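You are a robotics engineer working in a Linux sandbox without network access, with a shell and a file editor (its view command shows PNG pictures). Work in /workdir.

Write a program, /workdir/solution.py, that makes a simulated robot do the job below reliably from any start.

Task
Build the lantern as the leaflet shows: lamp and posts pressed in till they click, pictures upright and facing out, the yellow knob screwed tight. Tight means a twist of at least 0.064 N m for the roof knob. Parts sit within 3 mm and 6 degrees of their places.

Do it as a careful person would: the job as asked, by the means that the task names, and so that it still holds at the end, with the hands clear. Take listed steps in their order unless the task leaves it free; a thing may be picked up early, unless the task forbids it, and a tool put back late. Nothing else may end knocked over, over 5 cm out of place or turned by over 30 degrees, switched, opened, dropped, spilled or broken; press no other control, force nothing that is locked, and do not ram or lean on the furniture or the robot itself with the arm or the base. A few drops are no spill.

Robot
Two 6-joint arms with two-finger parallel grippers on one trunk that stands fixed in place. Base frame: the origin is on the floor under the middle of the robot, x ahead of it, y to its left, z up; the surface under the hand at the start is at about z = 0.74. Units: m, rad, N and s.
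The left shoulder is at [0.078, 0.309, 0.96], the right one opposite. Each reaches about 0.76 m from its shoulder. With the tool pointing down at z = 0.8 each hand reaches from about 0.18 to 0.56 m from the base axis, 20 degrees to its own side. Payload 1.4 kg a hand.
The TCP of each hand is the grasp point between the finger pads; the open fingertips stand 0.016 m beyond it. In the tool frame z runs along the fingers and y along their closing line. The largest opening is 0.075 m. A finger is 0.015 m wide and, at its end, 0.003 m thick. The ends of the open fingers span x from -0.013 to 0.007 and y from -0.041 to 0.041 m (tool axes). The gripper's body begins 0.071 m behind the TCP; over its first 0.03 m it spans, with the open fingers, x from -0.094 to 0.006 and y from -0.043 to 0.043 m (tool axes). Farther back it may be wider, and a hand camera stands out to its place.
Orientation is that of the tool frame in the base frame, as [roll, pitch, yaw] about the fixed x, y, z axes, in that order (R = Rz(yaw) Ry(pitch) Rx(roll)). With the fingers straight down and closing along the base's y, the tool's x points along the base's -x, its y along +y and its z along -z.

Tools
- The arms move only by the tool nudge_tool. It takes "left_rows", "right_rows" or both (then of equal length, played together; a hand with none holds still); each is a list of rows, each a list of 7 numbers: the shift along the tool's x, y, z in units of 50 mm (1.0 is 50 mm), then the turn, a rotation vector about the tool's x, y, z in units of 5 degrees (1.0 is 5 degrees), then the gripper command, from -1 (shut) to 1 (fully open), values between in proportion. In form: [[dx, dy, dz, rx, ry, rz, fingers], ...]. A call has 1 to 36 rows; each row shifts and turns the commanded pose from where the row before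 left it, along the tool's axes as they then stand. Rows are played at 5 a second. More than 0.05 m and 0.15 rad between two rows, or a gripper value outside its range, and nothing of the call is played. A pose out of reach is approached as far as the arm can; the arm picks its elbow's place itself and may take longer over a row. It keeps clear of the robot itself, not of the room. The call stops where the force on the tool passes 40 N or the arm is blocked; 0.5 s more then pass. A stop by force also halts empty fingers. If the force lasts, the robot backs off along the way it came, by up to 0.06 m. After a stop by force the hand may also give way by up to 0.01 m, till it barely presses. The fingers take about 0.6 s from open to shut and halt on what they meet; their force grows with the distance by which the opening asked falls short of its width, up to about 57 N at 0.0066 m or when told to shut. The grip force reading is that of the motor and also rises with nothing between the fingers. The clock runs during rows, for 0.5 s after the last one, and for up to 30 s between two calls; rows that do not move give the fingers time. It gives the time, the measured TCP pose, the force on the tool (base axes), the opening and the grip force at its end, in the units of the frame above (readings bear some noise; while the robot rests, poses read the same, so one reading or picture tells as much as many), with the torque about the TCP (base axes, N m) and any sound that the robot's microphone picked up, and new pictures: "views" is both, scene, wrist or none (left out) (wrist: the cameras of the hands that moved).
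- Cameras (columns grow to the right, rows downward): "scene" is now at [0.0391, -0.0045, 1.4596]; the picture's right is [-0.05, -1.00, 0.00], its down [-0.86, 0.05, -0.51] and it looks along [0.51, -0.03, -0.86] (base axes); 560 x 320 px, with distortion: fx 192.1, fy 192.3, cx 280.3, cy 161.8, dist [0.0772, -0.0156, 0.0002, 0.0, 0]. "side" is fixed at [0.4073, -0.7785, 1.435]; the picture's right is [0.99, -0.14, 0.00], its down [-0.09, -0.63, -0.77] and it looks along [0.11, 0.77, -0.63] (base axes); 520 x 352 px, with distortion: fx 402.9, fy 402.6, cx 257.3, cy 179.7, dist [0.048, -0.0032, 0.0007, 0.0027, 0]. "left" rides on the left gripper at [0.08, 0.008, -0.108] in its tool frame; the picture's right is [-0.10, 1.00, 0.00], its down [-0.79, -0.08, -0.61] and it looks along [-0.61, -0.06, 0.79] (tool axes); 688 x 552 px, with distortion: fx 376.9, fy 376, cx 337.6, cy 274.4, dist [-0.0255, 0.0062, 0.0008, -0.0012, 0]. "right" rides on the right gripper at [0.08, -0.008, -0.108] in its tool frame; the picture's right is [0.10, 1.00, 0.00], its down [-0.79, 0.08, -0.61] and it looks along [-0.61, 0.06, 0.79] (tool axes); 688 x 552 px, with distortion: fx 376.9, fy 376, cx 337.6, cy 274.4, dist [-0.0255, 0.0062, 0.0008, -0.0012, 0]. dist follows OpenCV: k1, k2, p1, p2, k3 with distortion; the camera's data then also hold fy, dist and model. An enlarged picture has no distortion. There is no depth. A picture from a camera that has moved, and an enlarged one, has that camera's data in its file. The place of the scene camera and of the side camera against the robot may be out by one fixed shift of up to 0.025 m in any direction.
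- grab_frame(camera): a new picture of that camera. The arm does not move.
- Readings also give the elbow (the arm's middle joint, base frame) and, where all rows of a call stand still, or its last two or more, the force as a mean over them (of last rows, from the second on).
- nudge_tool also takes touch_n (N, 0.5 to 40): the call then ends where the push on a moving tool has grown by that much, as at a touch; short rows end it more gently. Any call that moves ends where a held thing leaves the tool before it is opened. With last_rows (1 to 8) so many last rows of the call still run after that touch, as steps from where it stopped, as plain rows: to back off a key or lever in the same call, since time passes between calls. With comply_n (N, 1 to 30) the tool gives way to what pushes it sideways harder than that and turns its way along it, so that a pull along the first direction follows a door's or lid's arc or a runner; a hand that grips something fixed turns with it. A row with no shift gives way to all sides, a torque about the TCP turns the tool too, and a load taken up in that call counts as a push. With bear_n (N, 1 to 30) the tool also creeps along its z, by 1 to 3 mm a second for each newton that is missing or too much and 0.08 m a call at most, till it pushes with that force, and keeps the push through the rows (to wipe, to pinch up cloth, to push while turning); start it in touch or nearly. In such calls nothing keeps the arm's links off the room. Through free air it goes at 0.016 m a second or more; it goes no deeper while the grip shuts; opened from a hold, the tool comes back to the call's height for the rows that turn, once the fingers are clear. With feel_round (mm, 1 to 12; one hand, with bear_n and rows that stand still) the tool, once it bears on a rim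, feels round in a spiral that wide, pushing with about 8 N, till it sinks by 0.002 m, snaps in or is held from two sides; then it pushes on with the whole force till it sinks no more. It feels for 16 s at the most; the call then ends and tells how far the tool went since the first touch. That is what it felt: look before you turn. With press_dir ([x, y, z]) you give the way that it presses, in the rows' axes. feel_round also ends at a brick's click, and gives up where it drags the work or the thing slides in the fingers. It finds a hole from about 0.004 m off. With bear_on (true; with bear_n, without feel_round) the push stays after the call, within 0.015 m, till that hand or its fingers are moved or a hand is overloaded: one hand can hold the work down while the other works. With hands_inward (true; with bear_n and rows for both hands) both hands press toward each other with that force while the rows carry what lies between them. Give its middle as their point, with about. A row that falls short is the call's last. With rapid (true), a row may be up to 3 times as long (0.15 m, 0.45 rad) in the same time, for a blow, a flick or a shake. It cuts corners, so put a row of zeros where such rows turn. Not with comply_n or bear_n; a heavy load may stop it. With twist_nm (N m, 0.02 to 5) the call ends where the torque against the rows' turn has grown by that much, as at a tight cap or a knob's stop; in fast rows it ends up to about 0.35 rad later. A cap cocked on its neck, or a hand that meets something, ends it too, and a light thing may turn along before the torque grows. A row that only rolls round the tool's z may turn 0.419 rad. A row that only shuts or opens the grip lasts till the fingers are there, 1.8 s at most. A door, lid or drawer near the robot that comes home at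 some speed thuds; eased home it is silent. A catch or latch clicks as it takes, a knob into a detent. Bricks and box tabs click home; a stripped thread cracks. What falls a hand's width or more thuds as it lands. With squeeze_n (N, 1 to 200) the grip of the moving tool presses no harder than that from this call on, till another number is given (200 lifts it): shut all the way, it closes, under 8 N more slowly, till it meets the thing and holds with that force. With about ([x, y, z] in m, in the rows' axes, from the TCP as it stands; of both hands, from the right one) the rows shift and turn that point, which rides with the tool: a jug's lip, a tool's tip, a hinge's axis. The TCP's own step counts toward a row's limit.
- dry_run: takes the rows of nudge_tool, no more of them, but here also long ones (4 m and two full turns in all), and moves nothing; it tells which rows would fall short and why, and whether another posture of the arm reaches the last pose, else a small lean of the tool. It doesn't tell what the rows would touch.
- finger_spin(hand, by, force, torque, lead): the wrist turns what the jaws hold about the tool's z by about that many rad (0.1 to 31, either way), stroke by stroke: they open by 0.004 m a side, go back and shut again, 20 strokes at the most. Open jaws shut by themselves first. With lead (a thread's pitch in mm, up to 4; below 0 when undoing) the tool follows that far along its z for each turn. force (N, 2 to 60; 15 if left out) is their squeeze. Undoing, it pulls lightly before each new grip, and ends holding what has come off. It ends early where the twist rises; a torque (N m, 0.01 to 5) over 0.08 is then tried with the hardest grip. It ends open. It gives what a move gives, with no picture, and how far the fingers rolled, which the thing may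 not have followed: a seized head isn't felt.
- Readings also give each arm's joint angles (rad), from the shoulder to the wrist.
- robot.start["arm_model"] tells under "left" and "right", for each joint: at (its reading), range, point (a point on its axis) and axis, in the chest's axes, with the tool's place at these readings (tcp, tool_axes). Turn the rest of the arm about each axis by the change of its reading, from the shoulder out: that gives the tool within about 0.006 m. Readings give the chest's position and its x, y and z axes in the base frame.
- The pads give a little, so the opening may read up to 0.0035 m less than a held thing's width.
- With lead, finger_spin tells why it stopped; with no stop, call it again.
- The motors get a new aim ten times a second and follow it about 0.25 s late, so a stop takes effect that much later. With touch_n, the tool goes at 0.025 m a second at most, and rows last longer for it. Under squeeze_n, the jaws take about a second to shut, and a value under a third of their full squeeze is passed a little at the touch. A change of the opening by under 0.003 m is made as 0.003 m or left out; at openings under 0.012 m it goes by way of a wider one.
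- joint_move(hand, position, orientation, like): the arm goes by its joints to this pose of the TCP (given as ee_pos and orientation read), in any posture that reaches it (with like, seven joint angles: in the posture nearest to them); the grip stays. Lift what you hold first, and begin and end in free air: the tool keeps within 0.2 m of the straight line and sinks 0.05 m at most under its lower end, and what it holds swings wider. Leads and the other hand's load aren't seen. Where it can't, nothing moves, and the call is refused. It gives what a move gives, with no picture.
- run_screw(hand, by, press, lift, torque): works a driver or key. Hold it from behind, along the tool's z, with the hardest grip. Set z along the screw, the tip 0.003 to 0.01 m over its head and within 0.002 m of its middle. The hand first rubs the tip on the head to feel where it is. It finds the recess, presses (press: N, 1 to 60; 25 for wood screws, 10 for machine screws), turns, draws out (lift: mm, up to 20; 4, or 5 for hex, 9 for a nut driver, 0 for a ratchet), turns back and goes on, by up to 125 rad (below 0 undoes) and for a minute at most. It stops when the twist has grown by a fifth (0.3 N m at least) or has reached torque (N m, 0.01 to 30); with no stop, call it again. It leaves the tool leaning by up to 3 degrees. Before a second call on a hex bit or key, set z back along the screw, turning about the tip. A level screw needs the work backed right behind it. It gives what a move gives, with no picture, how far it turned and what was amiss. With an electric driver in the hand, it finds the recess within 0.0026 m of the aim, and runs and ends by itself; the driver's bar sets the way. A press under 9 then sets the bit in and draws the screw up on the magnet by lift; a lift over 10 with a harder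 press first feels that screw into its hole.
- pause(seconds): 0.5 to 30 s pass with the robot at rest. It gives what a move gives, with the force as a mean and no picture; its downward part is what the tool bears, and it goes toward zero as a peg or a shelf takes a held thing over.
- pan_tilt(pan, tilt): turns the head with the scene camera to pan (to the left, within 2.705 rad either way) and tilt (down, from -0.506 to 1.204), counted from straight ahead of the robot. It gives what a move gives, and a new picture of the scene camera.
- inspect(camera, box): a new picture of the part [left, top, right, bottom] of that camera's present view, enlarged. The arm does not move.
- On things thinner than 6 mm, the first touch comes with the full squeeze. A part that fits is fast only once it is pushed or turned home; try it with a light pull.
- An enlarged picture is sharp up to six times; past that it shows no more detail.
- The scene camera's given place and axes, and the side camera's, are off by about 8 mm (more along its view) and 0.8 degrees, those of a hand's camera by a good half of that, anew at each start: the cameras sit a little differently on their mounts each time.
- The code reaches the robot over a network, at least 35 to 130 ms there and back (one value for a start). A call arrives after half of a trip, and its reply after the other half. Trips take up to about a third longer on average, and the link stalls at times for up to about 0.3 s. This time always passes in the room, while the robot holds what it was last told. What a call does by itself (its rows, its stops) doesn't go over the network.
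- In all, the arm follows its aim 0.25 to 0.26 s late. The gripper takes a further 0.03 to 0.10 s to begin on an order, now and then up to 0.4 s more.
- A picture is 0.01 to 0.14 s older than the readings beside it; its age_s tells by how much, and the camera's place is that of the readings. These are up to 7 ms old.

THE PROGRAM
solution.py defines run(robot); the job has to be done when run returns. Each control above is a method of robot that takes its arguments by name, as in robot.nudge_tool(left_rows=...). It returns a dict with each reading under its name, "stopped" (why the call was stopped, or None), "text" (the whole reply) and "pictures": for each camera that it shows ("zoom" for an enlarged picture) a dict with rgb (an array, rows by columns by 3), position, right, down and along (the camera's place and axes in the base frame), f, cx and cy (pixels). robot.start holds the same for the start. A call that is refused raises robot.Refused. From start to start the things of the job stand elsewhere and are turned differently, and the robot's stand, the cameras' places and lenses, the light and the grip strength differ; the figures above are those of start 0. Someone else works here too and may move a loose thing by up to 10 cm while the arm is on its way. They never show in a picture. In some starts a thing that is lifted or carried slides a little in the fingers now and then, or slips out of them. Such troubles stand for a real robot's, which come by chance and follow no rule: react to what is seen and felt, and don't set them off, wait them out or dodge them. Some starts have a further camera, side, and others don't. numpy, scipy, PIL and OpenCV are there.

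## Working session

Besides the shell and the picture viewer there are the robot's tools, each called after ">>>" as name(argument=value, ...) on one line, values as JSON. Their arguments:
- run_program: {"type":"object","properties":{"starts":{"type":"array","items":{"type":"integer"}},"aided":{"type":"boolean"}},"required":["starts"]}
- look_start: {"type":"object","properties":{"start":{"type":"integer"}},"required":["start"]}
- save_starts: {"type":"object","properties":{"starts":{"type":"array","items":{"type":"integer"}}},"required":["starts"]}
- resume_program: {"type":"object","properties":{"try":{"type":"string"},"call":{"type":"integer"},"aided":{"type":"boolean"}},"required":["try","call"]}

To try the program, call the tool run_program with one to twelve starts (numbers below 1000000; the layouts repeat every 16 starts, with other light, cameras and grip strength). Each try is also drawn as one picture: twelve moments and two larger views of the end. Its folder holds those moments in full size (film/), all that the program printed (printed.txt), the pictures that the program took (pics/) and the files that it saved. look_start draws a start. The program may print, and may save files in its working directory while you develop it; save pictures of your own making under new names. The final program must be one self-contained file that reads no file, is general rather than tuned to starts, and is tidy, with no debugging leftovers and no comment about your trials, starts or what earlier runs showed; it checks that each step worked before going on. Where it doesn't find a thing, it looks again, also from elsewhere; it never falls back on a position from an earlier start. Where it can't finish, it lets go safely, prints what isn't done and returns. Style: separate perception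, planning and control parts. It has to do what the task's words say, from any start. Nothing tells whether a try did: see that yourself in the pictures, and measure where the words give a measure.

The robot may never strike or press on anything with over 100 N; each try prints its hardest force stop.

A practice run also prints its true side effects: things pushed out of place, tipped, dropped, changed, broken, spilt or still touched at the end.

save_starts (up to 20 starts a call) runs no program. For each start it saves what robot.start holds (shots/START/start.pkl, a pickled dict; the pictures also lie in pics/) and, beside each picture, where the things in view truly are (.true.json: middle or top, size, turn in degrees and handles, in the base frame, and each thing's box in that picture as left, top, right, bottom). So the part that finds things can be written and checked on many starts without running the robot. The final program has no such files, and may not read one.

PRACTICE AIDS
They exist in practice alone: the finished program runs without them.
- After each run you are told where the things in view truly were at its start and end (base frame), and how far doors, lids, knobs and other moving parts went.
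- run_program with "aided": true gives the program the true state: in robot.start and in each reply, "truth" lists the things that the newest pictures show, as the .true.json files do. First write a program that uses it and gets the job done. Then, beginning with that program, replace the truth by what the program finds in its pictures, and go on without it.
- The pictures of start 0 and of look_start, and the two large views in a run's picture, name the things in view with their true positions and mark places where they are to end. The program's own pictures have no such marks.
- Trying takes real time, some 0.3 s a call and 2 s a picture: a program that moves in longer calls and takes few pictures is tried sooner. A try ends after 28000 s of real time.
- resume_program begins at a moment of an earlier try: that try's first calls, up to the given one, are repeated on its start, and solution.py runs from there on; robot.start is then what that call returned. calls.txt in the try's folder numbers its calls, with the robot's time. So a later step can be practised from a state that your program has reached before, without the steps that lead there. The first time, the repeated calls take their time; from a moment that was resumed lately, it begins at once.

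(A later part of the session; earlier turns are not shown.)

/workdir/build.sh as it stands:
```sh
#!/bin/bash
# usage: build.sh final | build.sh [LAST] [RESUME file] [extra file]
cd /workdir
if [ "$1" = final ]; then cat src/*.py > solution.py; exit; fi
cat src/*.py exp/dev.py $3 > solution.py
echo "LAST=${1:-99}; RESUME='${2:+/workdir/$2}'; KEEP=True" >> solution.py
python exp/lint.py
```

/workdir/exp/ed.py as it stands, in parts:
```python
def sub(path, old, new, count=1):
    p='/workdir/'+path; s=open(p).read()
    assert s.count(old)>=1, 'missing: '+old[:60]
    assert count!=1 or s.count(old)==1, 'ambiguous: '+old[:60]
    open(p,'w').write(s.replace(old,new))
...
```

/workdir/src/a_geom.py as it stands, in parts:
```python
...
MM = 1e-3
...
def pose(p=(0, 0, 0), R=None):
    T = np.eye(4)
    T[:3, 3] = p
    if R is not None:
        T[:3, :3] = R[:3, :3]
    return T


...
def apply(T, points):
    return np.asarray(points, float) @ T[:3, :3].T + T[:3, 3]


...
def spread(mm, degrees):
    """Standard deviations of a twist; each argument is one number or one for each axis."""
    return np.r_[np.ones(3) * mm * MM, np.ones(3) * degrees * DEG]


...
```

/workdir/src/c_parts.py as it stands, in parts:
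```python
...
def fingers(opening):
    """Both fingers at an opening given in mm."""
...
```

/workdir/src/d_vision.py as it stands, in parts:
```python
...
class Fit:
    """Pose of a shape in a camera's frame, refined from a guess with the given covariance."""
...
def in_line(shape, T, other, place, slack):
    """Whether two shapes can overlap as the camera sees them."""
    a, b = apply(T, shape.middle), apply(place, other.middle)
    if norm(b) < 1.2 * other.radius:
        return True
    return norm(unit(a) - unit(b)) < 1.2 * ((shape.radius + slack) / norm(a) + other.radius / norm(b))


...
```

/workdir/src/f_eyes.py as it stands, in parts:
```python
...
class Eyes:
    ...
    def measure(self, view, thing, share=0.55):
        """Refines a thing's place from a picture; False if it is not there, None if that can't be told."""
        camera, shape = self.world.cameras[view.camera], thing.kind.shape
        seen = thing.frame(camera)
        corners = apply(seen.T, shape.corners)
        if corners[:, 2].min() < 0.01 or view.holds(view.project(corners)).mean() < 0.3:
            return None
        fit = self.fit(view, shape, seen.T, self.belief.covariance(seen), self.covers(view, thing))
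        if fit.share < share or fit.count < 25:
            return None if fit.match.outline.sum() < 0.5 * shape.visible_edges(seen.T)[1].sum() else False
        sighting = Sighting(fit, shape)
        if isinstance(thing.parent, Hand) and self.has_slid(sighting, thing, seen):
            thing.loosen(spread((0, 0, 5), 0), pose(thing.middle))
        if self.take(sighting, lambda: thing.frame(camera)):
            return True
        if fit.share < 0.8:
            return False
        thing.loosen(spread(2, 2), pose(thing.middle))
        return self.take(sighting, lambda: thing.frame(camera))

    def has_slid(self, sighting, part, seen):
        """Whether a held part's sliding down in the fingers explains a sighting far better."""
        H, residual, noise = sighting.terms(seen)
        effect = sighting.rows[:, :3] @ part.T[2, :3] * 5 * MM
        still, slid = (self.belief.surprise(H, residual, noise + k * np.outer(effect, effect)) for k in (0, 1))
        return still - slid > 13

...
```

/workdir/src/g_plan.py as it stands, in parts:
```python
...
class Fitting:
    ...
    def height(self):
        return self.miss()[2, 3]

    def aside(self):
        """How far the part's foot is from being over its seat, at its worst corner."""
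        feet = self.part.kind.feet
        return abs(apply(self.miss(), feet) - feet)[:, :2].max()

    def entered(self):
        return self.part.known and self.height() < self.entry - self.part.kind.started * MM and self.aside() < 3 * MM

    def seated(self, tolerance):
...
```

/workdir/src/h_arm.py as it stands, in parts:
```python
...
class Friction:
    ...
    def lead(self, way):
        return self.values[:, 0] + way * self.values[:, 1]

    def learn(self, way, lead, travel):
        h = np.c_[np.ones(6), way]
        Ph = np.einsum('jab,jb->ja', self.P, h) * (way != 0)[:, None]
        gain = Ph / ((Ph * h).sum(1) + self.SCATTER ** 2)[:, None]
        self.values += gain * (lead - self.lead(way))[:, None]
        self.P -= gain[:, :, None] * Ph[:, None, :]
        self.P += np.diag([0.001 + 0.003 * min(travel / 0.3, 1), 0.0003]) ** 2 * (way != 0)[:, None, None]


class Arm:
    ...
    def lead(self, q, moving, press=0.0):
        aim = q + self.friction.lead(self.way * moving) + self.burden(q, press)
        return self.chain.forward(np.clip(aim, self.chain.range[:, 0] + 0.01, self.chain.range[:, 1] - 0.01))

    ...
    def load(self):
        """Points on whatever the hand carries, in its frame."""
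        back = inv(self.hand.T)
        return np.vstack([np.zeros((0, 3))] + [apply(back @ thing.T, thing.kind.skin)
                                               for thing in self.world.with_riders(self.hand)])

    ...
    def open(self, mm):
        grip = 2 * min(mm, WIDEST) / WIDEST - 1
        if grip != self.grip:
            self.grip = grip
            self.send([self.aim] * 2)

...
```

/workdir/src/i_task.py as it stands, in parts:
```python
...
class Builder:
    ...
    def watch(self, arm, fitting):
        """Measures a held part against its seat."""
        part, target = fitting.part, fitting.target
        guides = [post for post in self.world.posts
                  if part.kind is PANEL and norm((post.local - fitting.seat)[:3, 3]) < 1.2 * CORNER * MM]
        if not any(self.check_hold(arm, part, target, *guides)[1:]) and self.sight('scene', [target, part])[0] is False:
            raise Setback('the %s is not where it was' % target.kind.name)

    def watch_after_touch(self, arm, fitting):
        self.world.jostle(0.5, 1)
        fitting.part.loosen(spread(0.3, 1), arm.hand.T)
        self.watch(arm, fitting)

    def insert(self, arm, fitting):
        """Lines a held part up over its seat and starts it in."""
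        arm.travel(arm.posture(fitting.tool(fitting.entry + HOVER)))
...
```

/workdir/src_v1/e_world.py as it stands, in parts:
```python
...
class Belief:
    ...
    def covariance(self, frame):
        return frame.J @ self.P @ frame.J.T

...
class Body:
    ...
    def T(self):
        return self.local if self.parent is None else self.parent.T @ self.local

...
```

```bash
cd /workdir && cat src/c_parts.py | sed -n 1,150p
```

```text
# ---------------------------------------------------------------- the kit and the hand (mm)

TABLE = 0.74
CORNER = 42
POST_HEIGHT = 92
SKIRT = 8
BOSS = 54.3
QUARTERS = [turn(EZ * k * 90 * DEG) for k in range(4)]


def at(x, y, z):
    return pose(np.array([x, y, z]) * MM)


def lying(height, middle, slope=0):
    return at(0, 0, height) @ turn(EY * (90 + slope) * DEG) @ at(0, 0, -middle)


def moved(corners, shift=(0, 0, 0), mirror=(1, 1, 1)):
    return (np.array(corners) + shift) * mirror


@dataclass(eq=False)
class Kind:
    """What all things of one sort have in common."""
    name: str
    shape: Shape
    bulk: list              # convex bodies to keep clear of
    rests: list             # the ways it lies on the table
    sides: int = 1          # turns about its z that leave it looking the same
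    slots: tuple = ()       # where it holds other things
    width: float = 0        # across the grip
    floor: float = 0        # how far down its z the fingers reach
    bite: float = 0         # how far below its axis they reach while it lies
    depth: float = 0        # how far it goes into its seat
    started: float = 3      # how far in it is once it stands by itself
    tilt: float = 0         # the handiest tilt of the hand, in degrees
    weight: float = 0       # in N, where it is enough to bend the arm
    ends: tuple = ()        # for a grip along its axis: both faces' z, and how far past the axis the fingers reach

    def __post_init__(self):
        self.paints = [self.shape.solids[0].paint]
        self.bulk = Shape([Solid(corners) for corners in self.bulk])
        self.skin = self.bulk.skin(7 * MM)
        feet = self.bulk.corners[self.bulk.corners[:, 2] == self.bulk.corners[:, 2].min()]
        self.feet = feet if self.sides <= 4 else feet.mean(0, keepdims=True)
        self.spins = [turn(EZ * k * 2 * np.pi / self.sides) for k in range(self.sides)]


def post_shape():
    top = POST_HEIGHT
    ribs = [moved(block((1.85, 8), (1.85, 8), (0, top - 3)) + block((3.35, 8), (3.35, 8), (0, top)), mirror=(a, b, 1))
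            for a in (-1, 1) for b in (-1, 1)]
    core = block(8.3, 8.3, (0, top - 3)) + block(6.1, 6.1, (0, top))
    peg = block(10, 10, (-10.7, 0)) + block(7.4, 7.4, (-12, 0))
    return Shape([Solid(corners, 'red') for corners in ribs + [core, peg]])


def roof_shape():
    walls = [moved(wall, mirror=(a, a, 1)) for a in (-1, 1)
             for wall in (block((52, 55.8), 111.6, (0, SKIRT)), block(111.6, (52, 55.8), (0, SKIRT)))]
    teal = [block(131.5, 131.5, (SKIRT, 10.55)), block(26, 26, (38, BOSS))] + walls
    return Shape([Solid(corners, 'teal') for corners in teal] + [Solid(corners) for corners in ROOF_SLOPES]
                 + [Solid(lathe([(4, BOSS), (4, 63.5), (3, 65.3)], 24), 'grey')], spacing=3 * MM)


def rack_shape(plate, bar, height, holes=()):
    return Shape([Solid(block(*plate, (0, 3)), 'grey'), Solid(block(*bar, (3, height)), 'grey')], holes, 4 * MM)


ROOF_SLOPES = [block(a, a, (9, low)) + block(b, b, (9, high))
               for a, low, b, high in ((129, 10.4, 90, 15), (90, 15, 58, 24), (58, 24, 26, 38))]
SHEET = block((0, 3), 420, (0, 1)) + block((143, 146), 420, (264, 265))

BASE = Kind('base', Shape([Solid(block(111.6, 111.6, (-14, 0)), 'brown'),
                           Solid(rounded(block(121.8, 121.8, (-24.2, -13.8)), 2.2), 'brown')],
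                          [(0, 0, 0, 12.7)] + [(a * CORNER, b * CORNER, 0, 10.7) for a in (-1, 1) for b in (-1, 1)],
                          4 * MM),
            [block(112, 112, (-26, 0)) + block(122, 122, (-26, -14))], [at(0, 0, 26)], 4, weight=4.5)
LAMP = Kind('lamp', Shape([Solid(lathe([(18.2, 0), (19, 0.8), (19, 17.2), (18.2, 18)]), 'pale'),
                           Solid(block(12, 12, (-7.8, 0)) + block(9.6, 9.6, (-9, 0)), 'black'),
                           Solid(lathe([(7.5, 18), (8, 26), (5.5, 35), (1, 43)], 12))]),
            [lathe([(19, 0), (19, 18)], 12), block(12, 12, (-9, 42))],
            [lying(18.2, 9), at(0, 0, 9), lying(17.8, 9, -56), lying(20.3, 9, 35)], 4,
            width=38, floor=3.5, bite=8, depth=9, ends=(0, 18, -10.5))
POST = Kind('post', post_shape(), [block(16, 16, (0, POST_HEIGHT)), block(10, 10, (-12, 0))],
            [lying(8, 40), at(0, 0, 12)], 4, width=16, floor=68, bite=4, depth=12, tilt=-20)
PANEL = Kind('panel', Shape([Solid(block(75, 3, (3, 90)) + block(69, 3, (0, 3)), 'pale')]), [block(75, 3, (0, 90))],
             [at(0, 45, 1.5) @ turn(EX * 90 * DEG), np.eye(4)], 2, width=3, floor=60, depth=POST_HEIGHT, tilt=-10)
ROOF = Kind('roof', roof_shape(), ROOF_SLOPES + [block(132, 132, (SKIRT, 11)), block(112, 112, (0, SKIRT)),
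                                                 block(26, 26, (38, BOSS)), block(8, 8, (BOSS, 65))], [np.eye(4)], 4,
            width=26, floor=41, depth=SKIRT, tilt=-20, weight=1.5)
KNOB = Kind('knob', Shape([Solid(lathe([(13, 0), (13, 13.9), (5.5, 18.6)]), 'yellow'),
                           Solid(lathe([(5, 18.6), (8.4, 22.6), (8.4, 26.6), (1, 35.5)]), 'yellow')],
                          roughness=0.4 * MM, crease=33 * DEG),
            [lathe([(13, 0), (13, 13), (8, 26), (1, 34)], 12)], [lying(12.3, 12), lying(12.4, 12, 19), np.eye(4)], 12,
            width=25.4, floor=3, bite=7.5, depth=11, started=1.7, ends=(0, 34, 6))
POST_RACK = Kind('post rack', rack_shape((42, 208), (28, 184), 18), [block(42, 208, (0, 18))], [np.eye(4)], 2,
                 [at(0, y, 18) for y in (-75, -25, 25, 75)])
PANEL_RACK = Kind('panel rack', rack_shape((90, 228), (76, 204), 17), [block(90, 228, (0, 18))], [np.eye(4)], 2,
                  [at(x, y, 4) @ QUARTERS[1] for x in (-30, 30) for y in (-55, 55)])
STAND = Kind('stand', rack_shape((44, 60), (28, 28), 13, [(0, 0, 13, 14)]),
             [block(44, 60, (0, 6)), block(28, 28, (0, 14))], [np.eye(4)], 2)
LEAFLET = Kind('leaflet', Shape([Solid(SHEET, 'pale')], spacing=10 * MM), [SHEET + block((0, 195), 420, (0, 1))],
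               [at(-73, 0, 0)])


def laden(kind, riders, yaw):
    """A thing with others (kind and pose) riding on it, turned by about yaw, as one thing to look for."""
    parts = [Solid(apply(T, rider.bulk.solids[0].corners) / MM, rider.paints[0]) for rider, T in riders]
    shape = Shape(parts + kind.shape.solids, spacing=4 * MM)
    whole = Kind(kind.name, shape, [shape.corners / MM], [turn(EZ * (yaw - np.pi / kind.sides)) @ kind.rests[0]],
                 kind.sides)
    whole.paints = {solid.paint for solid in shape.solids} - {'grey', None}
    return whole


# Sections of a finger: z, x of its sloping edge, y of its inner and outer face.
FINGER_SECTIONS = [(14.1, -4.3, -0.1, 2.8), (2.1, -17.5, 0.3, 4.8), (-12.9, -29.7, 0.9, 7.5),
                   (-23.9, -38.5, 1.4, 12.1), (-33.9, -46.7, 1.7, 16.2), (-41.9, -57.7, 2.1, 19.6),
                   (-50, -94, 2, 24), (-64, -94, 2, 26)]
FINGER_END = np.array([(6.5, 0, 15), (-4.5, 0, 15)]) * MM
PAD = np.array([-2, 0, 4]) * MM
PALM = Shape([Solid(block((-94, 10), 100, (-85, -57))), Solid(moved(lathe([(34, -200), (34, -85)], 10), (-44, 0, 0)))])
CAMERA_MOUNT = Shape([Solid(moved(block(28, 44, 28), (86, 0, -116))), Solid(block((-14, 80), 30, (-142, -124)))])
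LINKS = [Shape([Solid(lathe([(radius, -radius), (radius, length + radius)], 10))])
         for radius, length in ((50, 264), (45, 252), (40, 84))]


@lru_cache(None)
def fingers(opening):
    """Both fingers at an opening given in mm."""
    solids = []
    for side in (-1, 1):
        rings = [[(x, side * (opening / 2 + y), z) for x in (back, 6.6) for y in (inner, outer)]
                 for z, back, inner, outer in FINGER_SECTIONS]
        solids += [Solid(a + b, 'dark' if b[0][2] > -45 else None) for a, b in zip(rings, rings[1:])]
    for solid in solids:
        solid.edges = [e for e in solid.edges if e[0][2] != e[1][2] or e[0][2] > 14 * MM]
    return Shape(solids, spacing=1.5 * MM)


@lru_cache(None)
def hand_skin(opening):
    return np.vstack([fingers(opening).skin(9 * MM), PALM.skin(16 * MM), CAMERA_MOUNT.skin(14 * MM)])
```

```bash
cd /workdir && sed -n 191,300p runs/045_start114/log.txt | cut -c1-190
```

```text
[238] STEP 8 post 4 real 565s
[239]     v104 scene base ok 1.00/90 [1] [-0.1  0.3  0. ] [-0.2  0.4 -0.1]
[239]   PLAN post from [491.1 289.3 798. ] left w16 c=0.4 tilt -20 yaw -0 -> [ 322.  -111.   766.1]  0.1s
[242]     v105 left post ok 0.86/251 [0] [ 0.1 -0.2 -0.4] [ 0.1  0.1 -2.4]
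[243]     settle [1.1] [-0.7 -1.   1.6] [-0.1 -0.3  0.1]
[245]     settle [0.4] [-0.5 -0.1 -0.7] [0.1 0.1 0.2]
[246]     v106 left post ok 0.91/262 [1] [ 0.2 -0.5  0. ] [-0.1  0.  -2.5]
[248]   closed 15.4 
[250]     v107 left post ok 0.82/187 [2, 2, 2] [ 1.6 -0.9 -0.2] [-0.1 -1.3 -3.1]
[250]   hold w 15.2 [ 0.1 -0.6 -0.1  0.1 -1.1  0.3] [True]
[252]     v108 left post ok 0.75/176 [1, 1, 1] [ 0.  -0.1 -0.2] [-0.1 -0.1 -2.8]
[252]     v109 left base ok 0.98/61 [1] [ 0.  -0.3  0.5] [-0.1 -0.1 -0. ]
[252]   watch [-0.   2.8 24.9 -0.1 -0.2  0.4] aside 2.8
[258]     settle [2.7 3.2 3.2 2.4 2.5 2.5] [-1.6 -2.   6.1] [-1.6  2.   1. ]
[259]     v110 left post ok 0.75/175 [0, 0, 0] [-0.  -0.1 -0.2] [-0.2 -0.1 -2.6]
[259]     v111 left base ok 1.00/60 [3] [ 0.3  0.6 -0.8] [ 0.3 -0.1 -0. ]
[259]   watch [ 2.3 -1.5 21.7 -2.  -1.8  0.9] aside 2.8
[265]     settle [3.1 3.  2.3 2.7 2.6 2.5] [-0.8 -2.4  6. ] [-1.3  1.2  1.1]
[266]     v112 left post ok 0.71/174 [0, 0, 0] [-0.2  0.1 -0.2] [-0.1  0.1 -2.2]
[266]     v113 left base ok 1.00/70 [4] [ 0.8  0.7 -0.9] [ 0.2 -0.2  0. ]
[266]   watch [ 2.8 -1.5 21.6 -1.5 -1.4  1. ] aside 3.2
[272]     settle [3.4 3.5 3.  3.3 3.1 3.3] [-1.  -3.1  5.6] [-1.5  1.3  1.3]
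[273]     v114 left post ok 0.64/166 [1, 0, 1] [-0.2  0.3 -0.2] [-0.1  0.2 -1.9]
[273]     v115 left base ok 0.94/67 [7] [ 0.2  0.6 -1.1] [ 0.2 -0.1 -0. ]
[273]   watch [ 3.3 -1.2 21.3 -1.5 -1.6  1.2] aside 3.7
[279]     settle [3.8 3.9 3.7 3.7 3.6 3.4] [-0.5 -3.3  5.3] [-1.9  1.4  1.5]
[280]     v116 left post ok 0.64/165 [1, 0, 1] [-0.1  0.5 -0.1] [-0.   0.1 -1.8]
[280]     v117 left base ok 0.98/69 [9] [ 0.4  0.7 -1.2] [ 0.2 -0.2  0.1]
[280]   watch [ 3.5 -0.8 21.2 -1.6 -1.9  1.4] aside 4.0
[286]     settle [4.1 3.4 3.3 3.1 2.7 2.6] [-1.6 -2.1  3.4] [-1.5  1.9  1.3]
[287]     v118 left post ok 0.67/170 [1, 0, 1] [-0.1  0.5 -0.1] [ 0.   0.1 -1.6]
[287]     v119 left base ok 1.00/59 [34] [-1.2  2.4 -2.7] [ 0.7 -0.1  0.1]
[287]   watch [ 4.1 -0.5 20.6 -1.9 -1.9  1.3] aside 4.6
[289]       push 3 [-0.1  0.6  0. ]
[290]       push 5 [ 0.   0.4 -0.6]
[291]     v120 left post ok 0.58/156 [0, 0, 0] [-0.   0.6  0. ] [ 0.1  0.  -1.5]
[291]     v121 left base ok 0.94/66 [3] [-1.6  2.5 -5.6] [ 0.9  0.4 -0.1]
[291]   watch [ 3.3 -0.1 21.5 -2.  -2.7  1.6] aside 4.0
[294]     v122 left post ok 0.58/154 [0, 0, 0] [0.  0.3 0. ] [-0.1 -0.  -1.4]
[294]     v123 left base ok 0.98/58 [2] [ 0.9 -1.1  0.2] [-0.1 -0.3  0.2]
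[294]   watch [ 3.3  0.2 21.5 -2.4 -2.7  1.8] aside 4.0
[300]     settle [2.6 2.6 2.5 2.4 2.1 2. ] [-1.5 -1.3  0.3] [-1.6  2.4  2. ]
[301]     v124 left post ok 0.61/164 [0, 0, 0] [-0.1  0.4 -0.1] [-0.   0.1 -1.3]
[301]     v125 left base NOT SEEN 0.29/29 [] [-1.5  0.5 -0.2] [ 0.1  1.  -0.1]
[302]     v126 scene base ok 0.99/167 [0] [0.3 0.  0.1] [-0.1 -0.1 -0. ]
[302]     v127 scene post ok 0.85/87 [4, 4, 4] [-0.4 -1.7  0. ] [-1.   0.4  0.6]
[302]   watch [ 2.1 -1.3 15.1 -2.6 -2.1  2. ] aside 2.7
[308]     settle [3.1 3.  2.9 3.1 2.7 2.9] [-1.2 -2.7 -0. ] [-1.6  2.1  1.7]
[309]     v128 left post ok 0.57/159 [1, 0, 1] [-0.1  0.7 -0.2] [ 0.1  0.1 -1.3]
[309]     v129 left base NOT SEEN 0.29/28 [] [-1.4  0.2 -0.1] [ 0.1  1.  -0.2]
[310]     v130 scene base ok 1.00/171 [0] [0.1 0.1 0.2] [-0.2 -0.1  0. ]
[310]     v131 scene post ok 1.00/77 [2, 1, 2] [ 0.5 -1.   0.4] [-0.5 -0.1  0.4]
[310]   watch [ 2.9 -0.4 15.2 -2.1 -1.7  1.6] aside 3.4
[316]     settle [3.1 3.4 2.9 3.  2.9 3.1] [-0.  -3.1  1.1] [-2.   2.2  1.9]
[317]     v132 left post ok 0.62/165 [1, 0, 1] [ 0.   0.8 -0.2] [ 0.2  0.  -1.1]
[317]     v133 left base ok 1.00/58 [55, 7] [-0.8  3.3 -4.1] [ 0.8 -0.2  0.1]
[317]   watch [ 5.4  1.2 20.7 -2.4 -2.5  1.7] aside 6.1
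[323]     settle [5.3 5.1 4.9 4.8 4.7 4.7] [ 0.3 -4.6  1.9] [-1.8  1.4  0.7]
[324]     v134 left post NOT SEEN 0.55/154 [] [-0.   0.7 -0.1] [ 0.3  0.  -1. ]
[324]     v135 left base ok 0.96/56 [29] [-0.8  2.1 -3. ] [ 0.4 -0.1  0.1]
[325]     v136 left post ok 0.82/205 [3, 2, 3] [ 0.1  3.2 -6.8] [ 2.8 -0.2 -1.6]
[325]   hold w 15.4 [ 1.4 -0.1  6.5 -0.1  2.7  0.3] [True, True]
[325]   watch [ 3.5  1.2 12.7 -1.3  0.5  0.3] aside 3.4
[331]     settle [3.5 3.1 3.3 3.9 3.7 3.6] [ 1.6 -3.2 -0.3] [-1.1  0.5 -0.1]
[332]     v137 left post ok 0.73/200 [10, 1, 10] [ 0.  -0.4 -1. ] [-0.4 -0.  -1.1]
[332]     v138 left base ok 1.00/63 [3] [ 0.4 -0.   0.8] [-0.   0.2 -0. ]
[332]   watch [ 2.8  1.6 13.6 -0.5 -1.3 -0.3] aside 3.1
[334]       push 3 [-0.5  0.6 -0.2]
[335]       push 5 [ 0.1  0.2 -0.3]
[336]     v139 left post ok 0.78/200 [2, 1, 2] [0.  0.4 0.1] [ 0.8 -0.1 -1. ]
[336]     v140 left base ok 0.98/63 [0] [-0.9  1.9 -2.3] [ 0.4  0.2 -0.1]
[336]   watch [ 2.6  1.4 13.4 -0.2 -1.2 -0.4] aside 2.9
[339]     v141 left post ok 0.77/206 [3, 3, 3] [ 0.  -0.5 -0.5] [-0.8  0.  -1. ]
[339]     v142 left base ok 0.98/58 [30] [ 1.6 -2.3  4. ] [-0.5 -0.1  0. ]
[339]   watch [ 2.1  1.8 14.7 -0.5 -1.1 -0.6] aside 2.4
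[345]     settle [0.6 1.2 1.3 1.2 1.4 1.3] [ 0.9 -1.  -1.5] [-0.  -0.4 -1.3]
[346]     v143 left post ok 0.78/205 [4, 1, 4] [-0.1 -0.4 -0.5] [-0.5  0.1 -0.9]
[346]     v144 left base ok 1.00/59 [4] [-0.5  2.1  0. ] [ 0.2  0.1 -0.2]
[346]   watch [ 2.9  1.5 13.6  0.5 -0.6 -1.3] aside 3.2
[352]     settle [3.7 3.3 3.1 2.7 2.  2.3] [ 2.1 -1.  -0.8] [ 0.4 -1.  -0.8]
[353]     v145 left post ok 0.85/243 [87, 10, 10] [-0.1 -1.2 -1.9] [-1.6  0.1 -0.9]
[353]     v146 left base ok 1.00/68 [4] [0.8 0.3 0.7] [ 0.   0.2 -0.1]
[353]   hold w 15.4 [ 1.2 -0.   2.6  0.1 -1.   0. ] [True, True]
[353]   watch [ 2.5  1.4 11.   0.9 -0.6 -0.8] aside 2.7
[354]     >> nudge_tool ['heard: snap']
[359]     settle [ 1.5  4.6 10.4 13.7 15.5 20.1] [ -5.6  19.3 -12.5] [3.4 1.1 0.1]
[360]     v147 left post ok 0.82/192 [16, 14, 16] [ 1.3 -1.7 -0.4] [-0.3 -0.9 -1.9]
[360]     v148 left base NOT SEEN 0.02/16 [] [ 0.4  0.  -0. ] [-0.  -0.1  0.9]
[361]     v149 scene base NOT SEEN 0.33/62 [] [-3.3  2.2 -0.8] [ 0.2 -0.5  1.6]
[361]     v150 scene post ok 1.00/61 [8, 8, 8] [ 0.4 -2.7  0.6] [-1.1  0.3  1.7]
[362]     v151 scene base NOT SEEN 0.47/105 [] [-3.4 10.6 -1.9] [ 5.5 -2.   2.2]
[362]   SETBACK the base is not where it was
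[365]     v152 scene base NOT SEEN 0.47/105 [] [-3.8 11.3 -0.2] [ 4.9 -1.8  2. ]
[369]     v153 find scene base 0.37/119 [235.7 496.6 802.4] yaw -139 tilt 2
[370]     v154 find scene base 0.39/89 [322.1 461.  788.1] yaw -50 tilt 7
[371]     v155 find scene base 0.07/45 [388.2 531.7 800.9] yaw -123 tilt 1
[371]   SEARCH base
[377]     v156 find right base 0.04/8 [185.6 101.5 804.6] yaw -130 tilt 1
[378]     v157 find right base 0.12/31 [687.6 425.4 794.3] yaw -89 tilt 0
[379]     v158 find right base 0.01/18 [ 656.  -354.8  808.1] yaw -123 tilt 1
[381]     >> nudge_tool ['heard: thud']
[384]     v159 find left base 0.15/67 [220.  531.8 797.3] yaw -80 tilt 1
[385]     v160 find left base 0.22/40 [335.8 573.8 793.7] yaw -63 tilt 0
[386]     v161 find left base 0.14/30 [606.  512.4 799.5] yaw -148 tilt 2
[390]     v162 find right base 0.05/22 [214.2 -77.3 800. ] yaw -123 tilt 0
[391]     v163 find right base 0.10/31 [491.5 200.6 794.7] yaw -91 tilt 3
[392]     v164 find right base 0.12/31 [698.1 432.8 803.4] yaw -89 tilt 2
[395]     v165 find right base 0.07/32 [870.3 530.5 793.8] yaw -129 tilt 2
[396]     v166 find right base 0.21/30 [676.4 202.5 802.3] yaw -130 tilt 1
[397]     v167 find right base 0.25/38 [1805.8 -542.1  772.1] yaw -72 tilt 1
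```

```bash
cd /workdir && cat exp/st.py && cat > exp/fr.py <<'EOF'
exec(open('/workdir/exp/st.py').read())
V=[]
for f in glob.glob('/workdir/runs/04[45]_start*/state_*.pkl'):
    try: b=load(f)
    except Exception as e: print(f,e); break
    for a in b.arms.values(): V.append(a.friction.values.copy())
V=np.array(V)*1e3
np.set_printoptions(precision=1,suppress=True)
print(len(V))
for k in (0,1): print(np.percentile(V[:,:,k],[0,1,50,99,100],axis=0))
EOF
python exp/fr.py
```

```text
import glob,sys
exec(compile(''.join(open(f).read() for f in sorted(glob.glob('/workdir/src/*.py'))+['/workdir/exp/dev.py']),'sol','exec'))
def say(*a): print(*a)
def state(run,call=None):
    fs=sorted(glob.glob('/workdir/runs/%s*/state_%s.pkl'%(run,call or '*')),key=lambda f:int(f.split('_')[-1][:-4]))
    DEV['robot']=None
    class U(_U):
        def find_class(self,m,n):
            return globals()[n] if m=='<run_path>' else super().find_class(m,n)
    return U(open(fs[-1],'rb')).load()[0]
KEEP=False
import json
from PIL import Image
def pic(f):
    d=json.load(open(f[:-3]+'json')); d['rgb']=np.array(Image.open(f).convert('RGB')); return d
/workdir/runs/044_start115/state_125.pkl name 'load' is not defined
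0Traceback (most recent call last):
  File "/workdir/exp/fr.py", line 10, in <module>
    for k in (0,1): print(np.percentile(V[:,:,k],[0,1,50,99,100],axis=0))
                                        ~^^^^^^^
IndexError: too many indices for array: array is 1-dimensional, but 3 were indexed
```

```bash
cd /workdir && sed -i "s#b=load(f)#b=state(f.split('/')[3],f.split('_')[-1][:-4])#" exp/fr.py && python exp/fr.py
```

```text
656
[[-11.4 -13.4 -15.3 -10.5  -7.4 -10.8]
 [ -7.2 -10.7 -10.   -9.6  -7.   -7.7]
 [  0.5   0.1  -1.2  -0.9  -0.8  -1.1]
 [  7.7   9.2   8.6   6.3   8.8   4.7]
 [  8.8  12.7  12.    8.6  17.8   6.1]]
[[-0.1  4.3  2.5  2.8  3.8  2.6]
 [ 1.4  7.6  4.4  4.6  4.1  3. ]
 [ 3.5 14.4  8.3 10.1  7.   5.5]
 [ 6.  18.  11.6 13.4 10.3  8.5]
 [ 6.1 18.9 17.3 14.  11.1  9.1]]
```

```bash
cd /workdir && cat exp/ed.py && cat > /tmp/e1.py <<'EOF'
exec(open('/workdir/exp/ed.py').read())
sub('src/h_arm.py', """        self.values += gain * (lead - self.lead(way))[:, None]
""", """        self.values = np.clip(self.values + gain * (lead - self.lead(way))[:, None], (-0.02, 0), 0.02)
""")
sub('src/g_plan.py', """        return self.part.known and self.height() < self.entry - self.part.kind.started * MM and self.aside() < 3 * MM
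""", """        sunk = self.height() < self.entry - self.part.kind.started * MM and self.aside() < 3 * MM
        return self.part.known and (sunk or self.part.clicked and self.aside() < 40 * MM)
""")
sub('src/i_task.py', """                self.watch(arm, fitting)
                if fitting.aside() < 1.0 * MM:
                    break
""", """                self.watch(arm, fitting)
                if fitting.aside() < 1.0 * MM or fitting.entered():
                    break
""")
sub('src/f_eyes.py', """        fit = self.fit(view, shape, seen.T, self.belief.covariance(seen), self.covers(view, thing))
        if fit.share < share or fit.count < 25:
""", """        covers, held = self.covers(view, thing), isinstance(thing.parent, Hand)
        fit = self.fit(view, shape, seen.T, self.belief.covariance(seen), covers)
        if held and camera.parent and fit.share < 0.9:
            lower = self.fit_lower(view, thing, seen, covers)
            fit = lower if lower.score > 1.15 * fit.score + 3 else fit
        if fit.share < share or fit.count < 25:
""")
sub('src/f_eyes.py', """        if isinstance(thing.parent, Hand) and self.has_slid(sighting, thing, seen):
""", """        if held and self.has_slid(sighting, thing, seen):
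""")
sub('src/f_eyes.py', """    def has_slid(self, sighting, part, seen):
""", """    def fit_lower(self, view, part, seen, covers):
        \"\"\"The best fit of a held part, supposing that it has slid a good way down in the fingers.\"\"\"
        shape, loose = part.kind.shape, self.belief.covariance(seen) + np.diag(spread(1, 1) ** 2)
        reach = np.clip(1.5 * MM * view.f / apply(seen.T, shape.middle)[2], 4, 12)
        covers = [cover for cover in covers if in_line(shape, seen.T, *cover[:2], 20 * MM)]
        return max((Fit(view, shape, seen.T @ pose(-part.T[2, :3] * drop * MM), loose, reach, covers)
                    for drop in range(3, 22, 3)), key=lambda fit: fit.score)

    def has_slid(self, sighting, part, seen):
""")
EOF
python /tmp/e1.py && grep -h "heard" runs/04[345]_start*/log.txt | sed 's/.*heard/heard/' | sort | uniq -c
```

```text
def sub(path, old, new, count=1):
    p='/workdir/'+path; s=open(p).read()
    assert s.count(old)>=1, 'missing: '+old[:60]
    assert count!=1 or s.count(old)==1, 'ambiguous: '+old[:60]
    open(p,'w').write(s.replace(old,new))
def between(path, a, b, new):
    p='/workdir/'+path; s=open(p).read()
    assert s.count(a)==1, 'start: '+a
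    i=s.index(a); j=s.index(b,i+1) if b else len(s)
    open(p,'w').write(s[:i]+new+s[j:])
    180 heard: snap']
      1 heard: thud']
```

```bash
cd /workdir && cat > /tmp/e2.py <<'EOF'
exec(open('/workdir/exp/ed.py').read())
sub('src/i_task.py', """                if fitting.aside() < 1.0 * MM or fitting.entered():
                    break
""", """                if fitting.part.clicked:
                    return
                if fitting.aside() < 1.0 * MM:
                    break
""")
EOF
python /tmp/e2.py && ./build.sh
```

```text
(no output)
```

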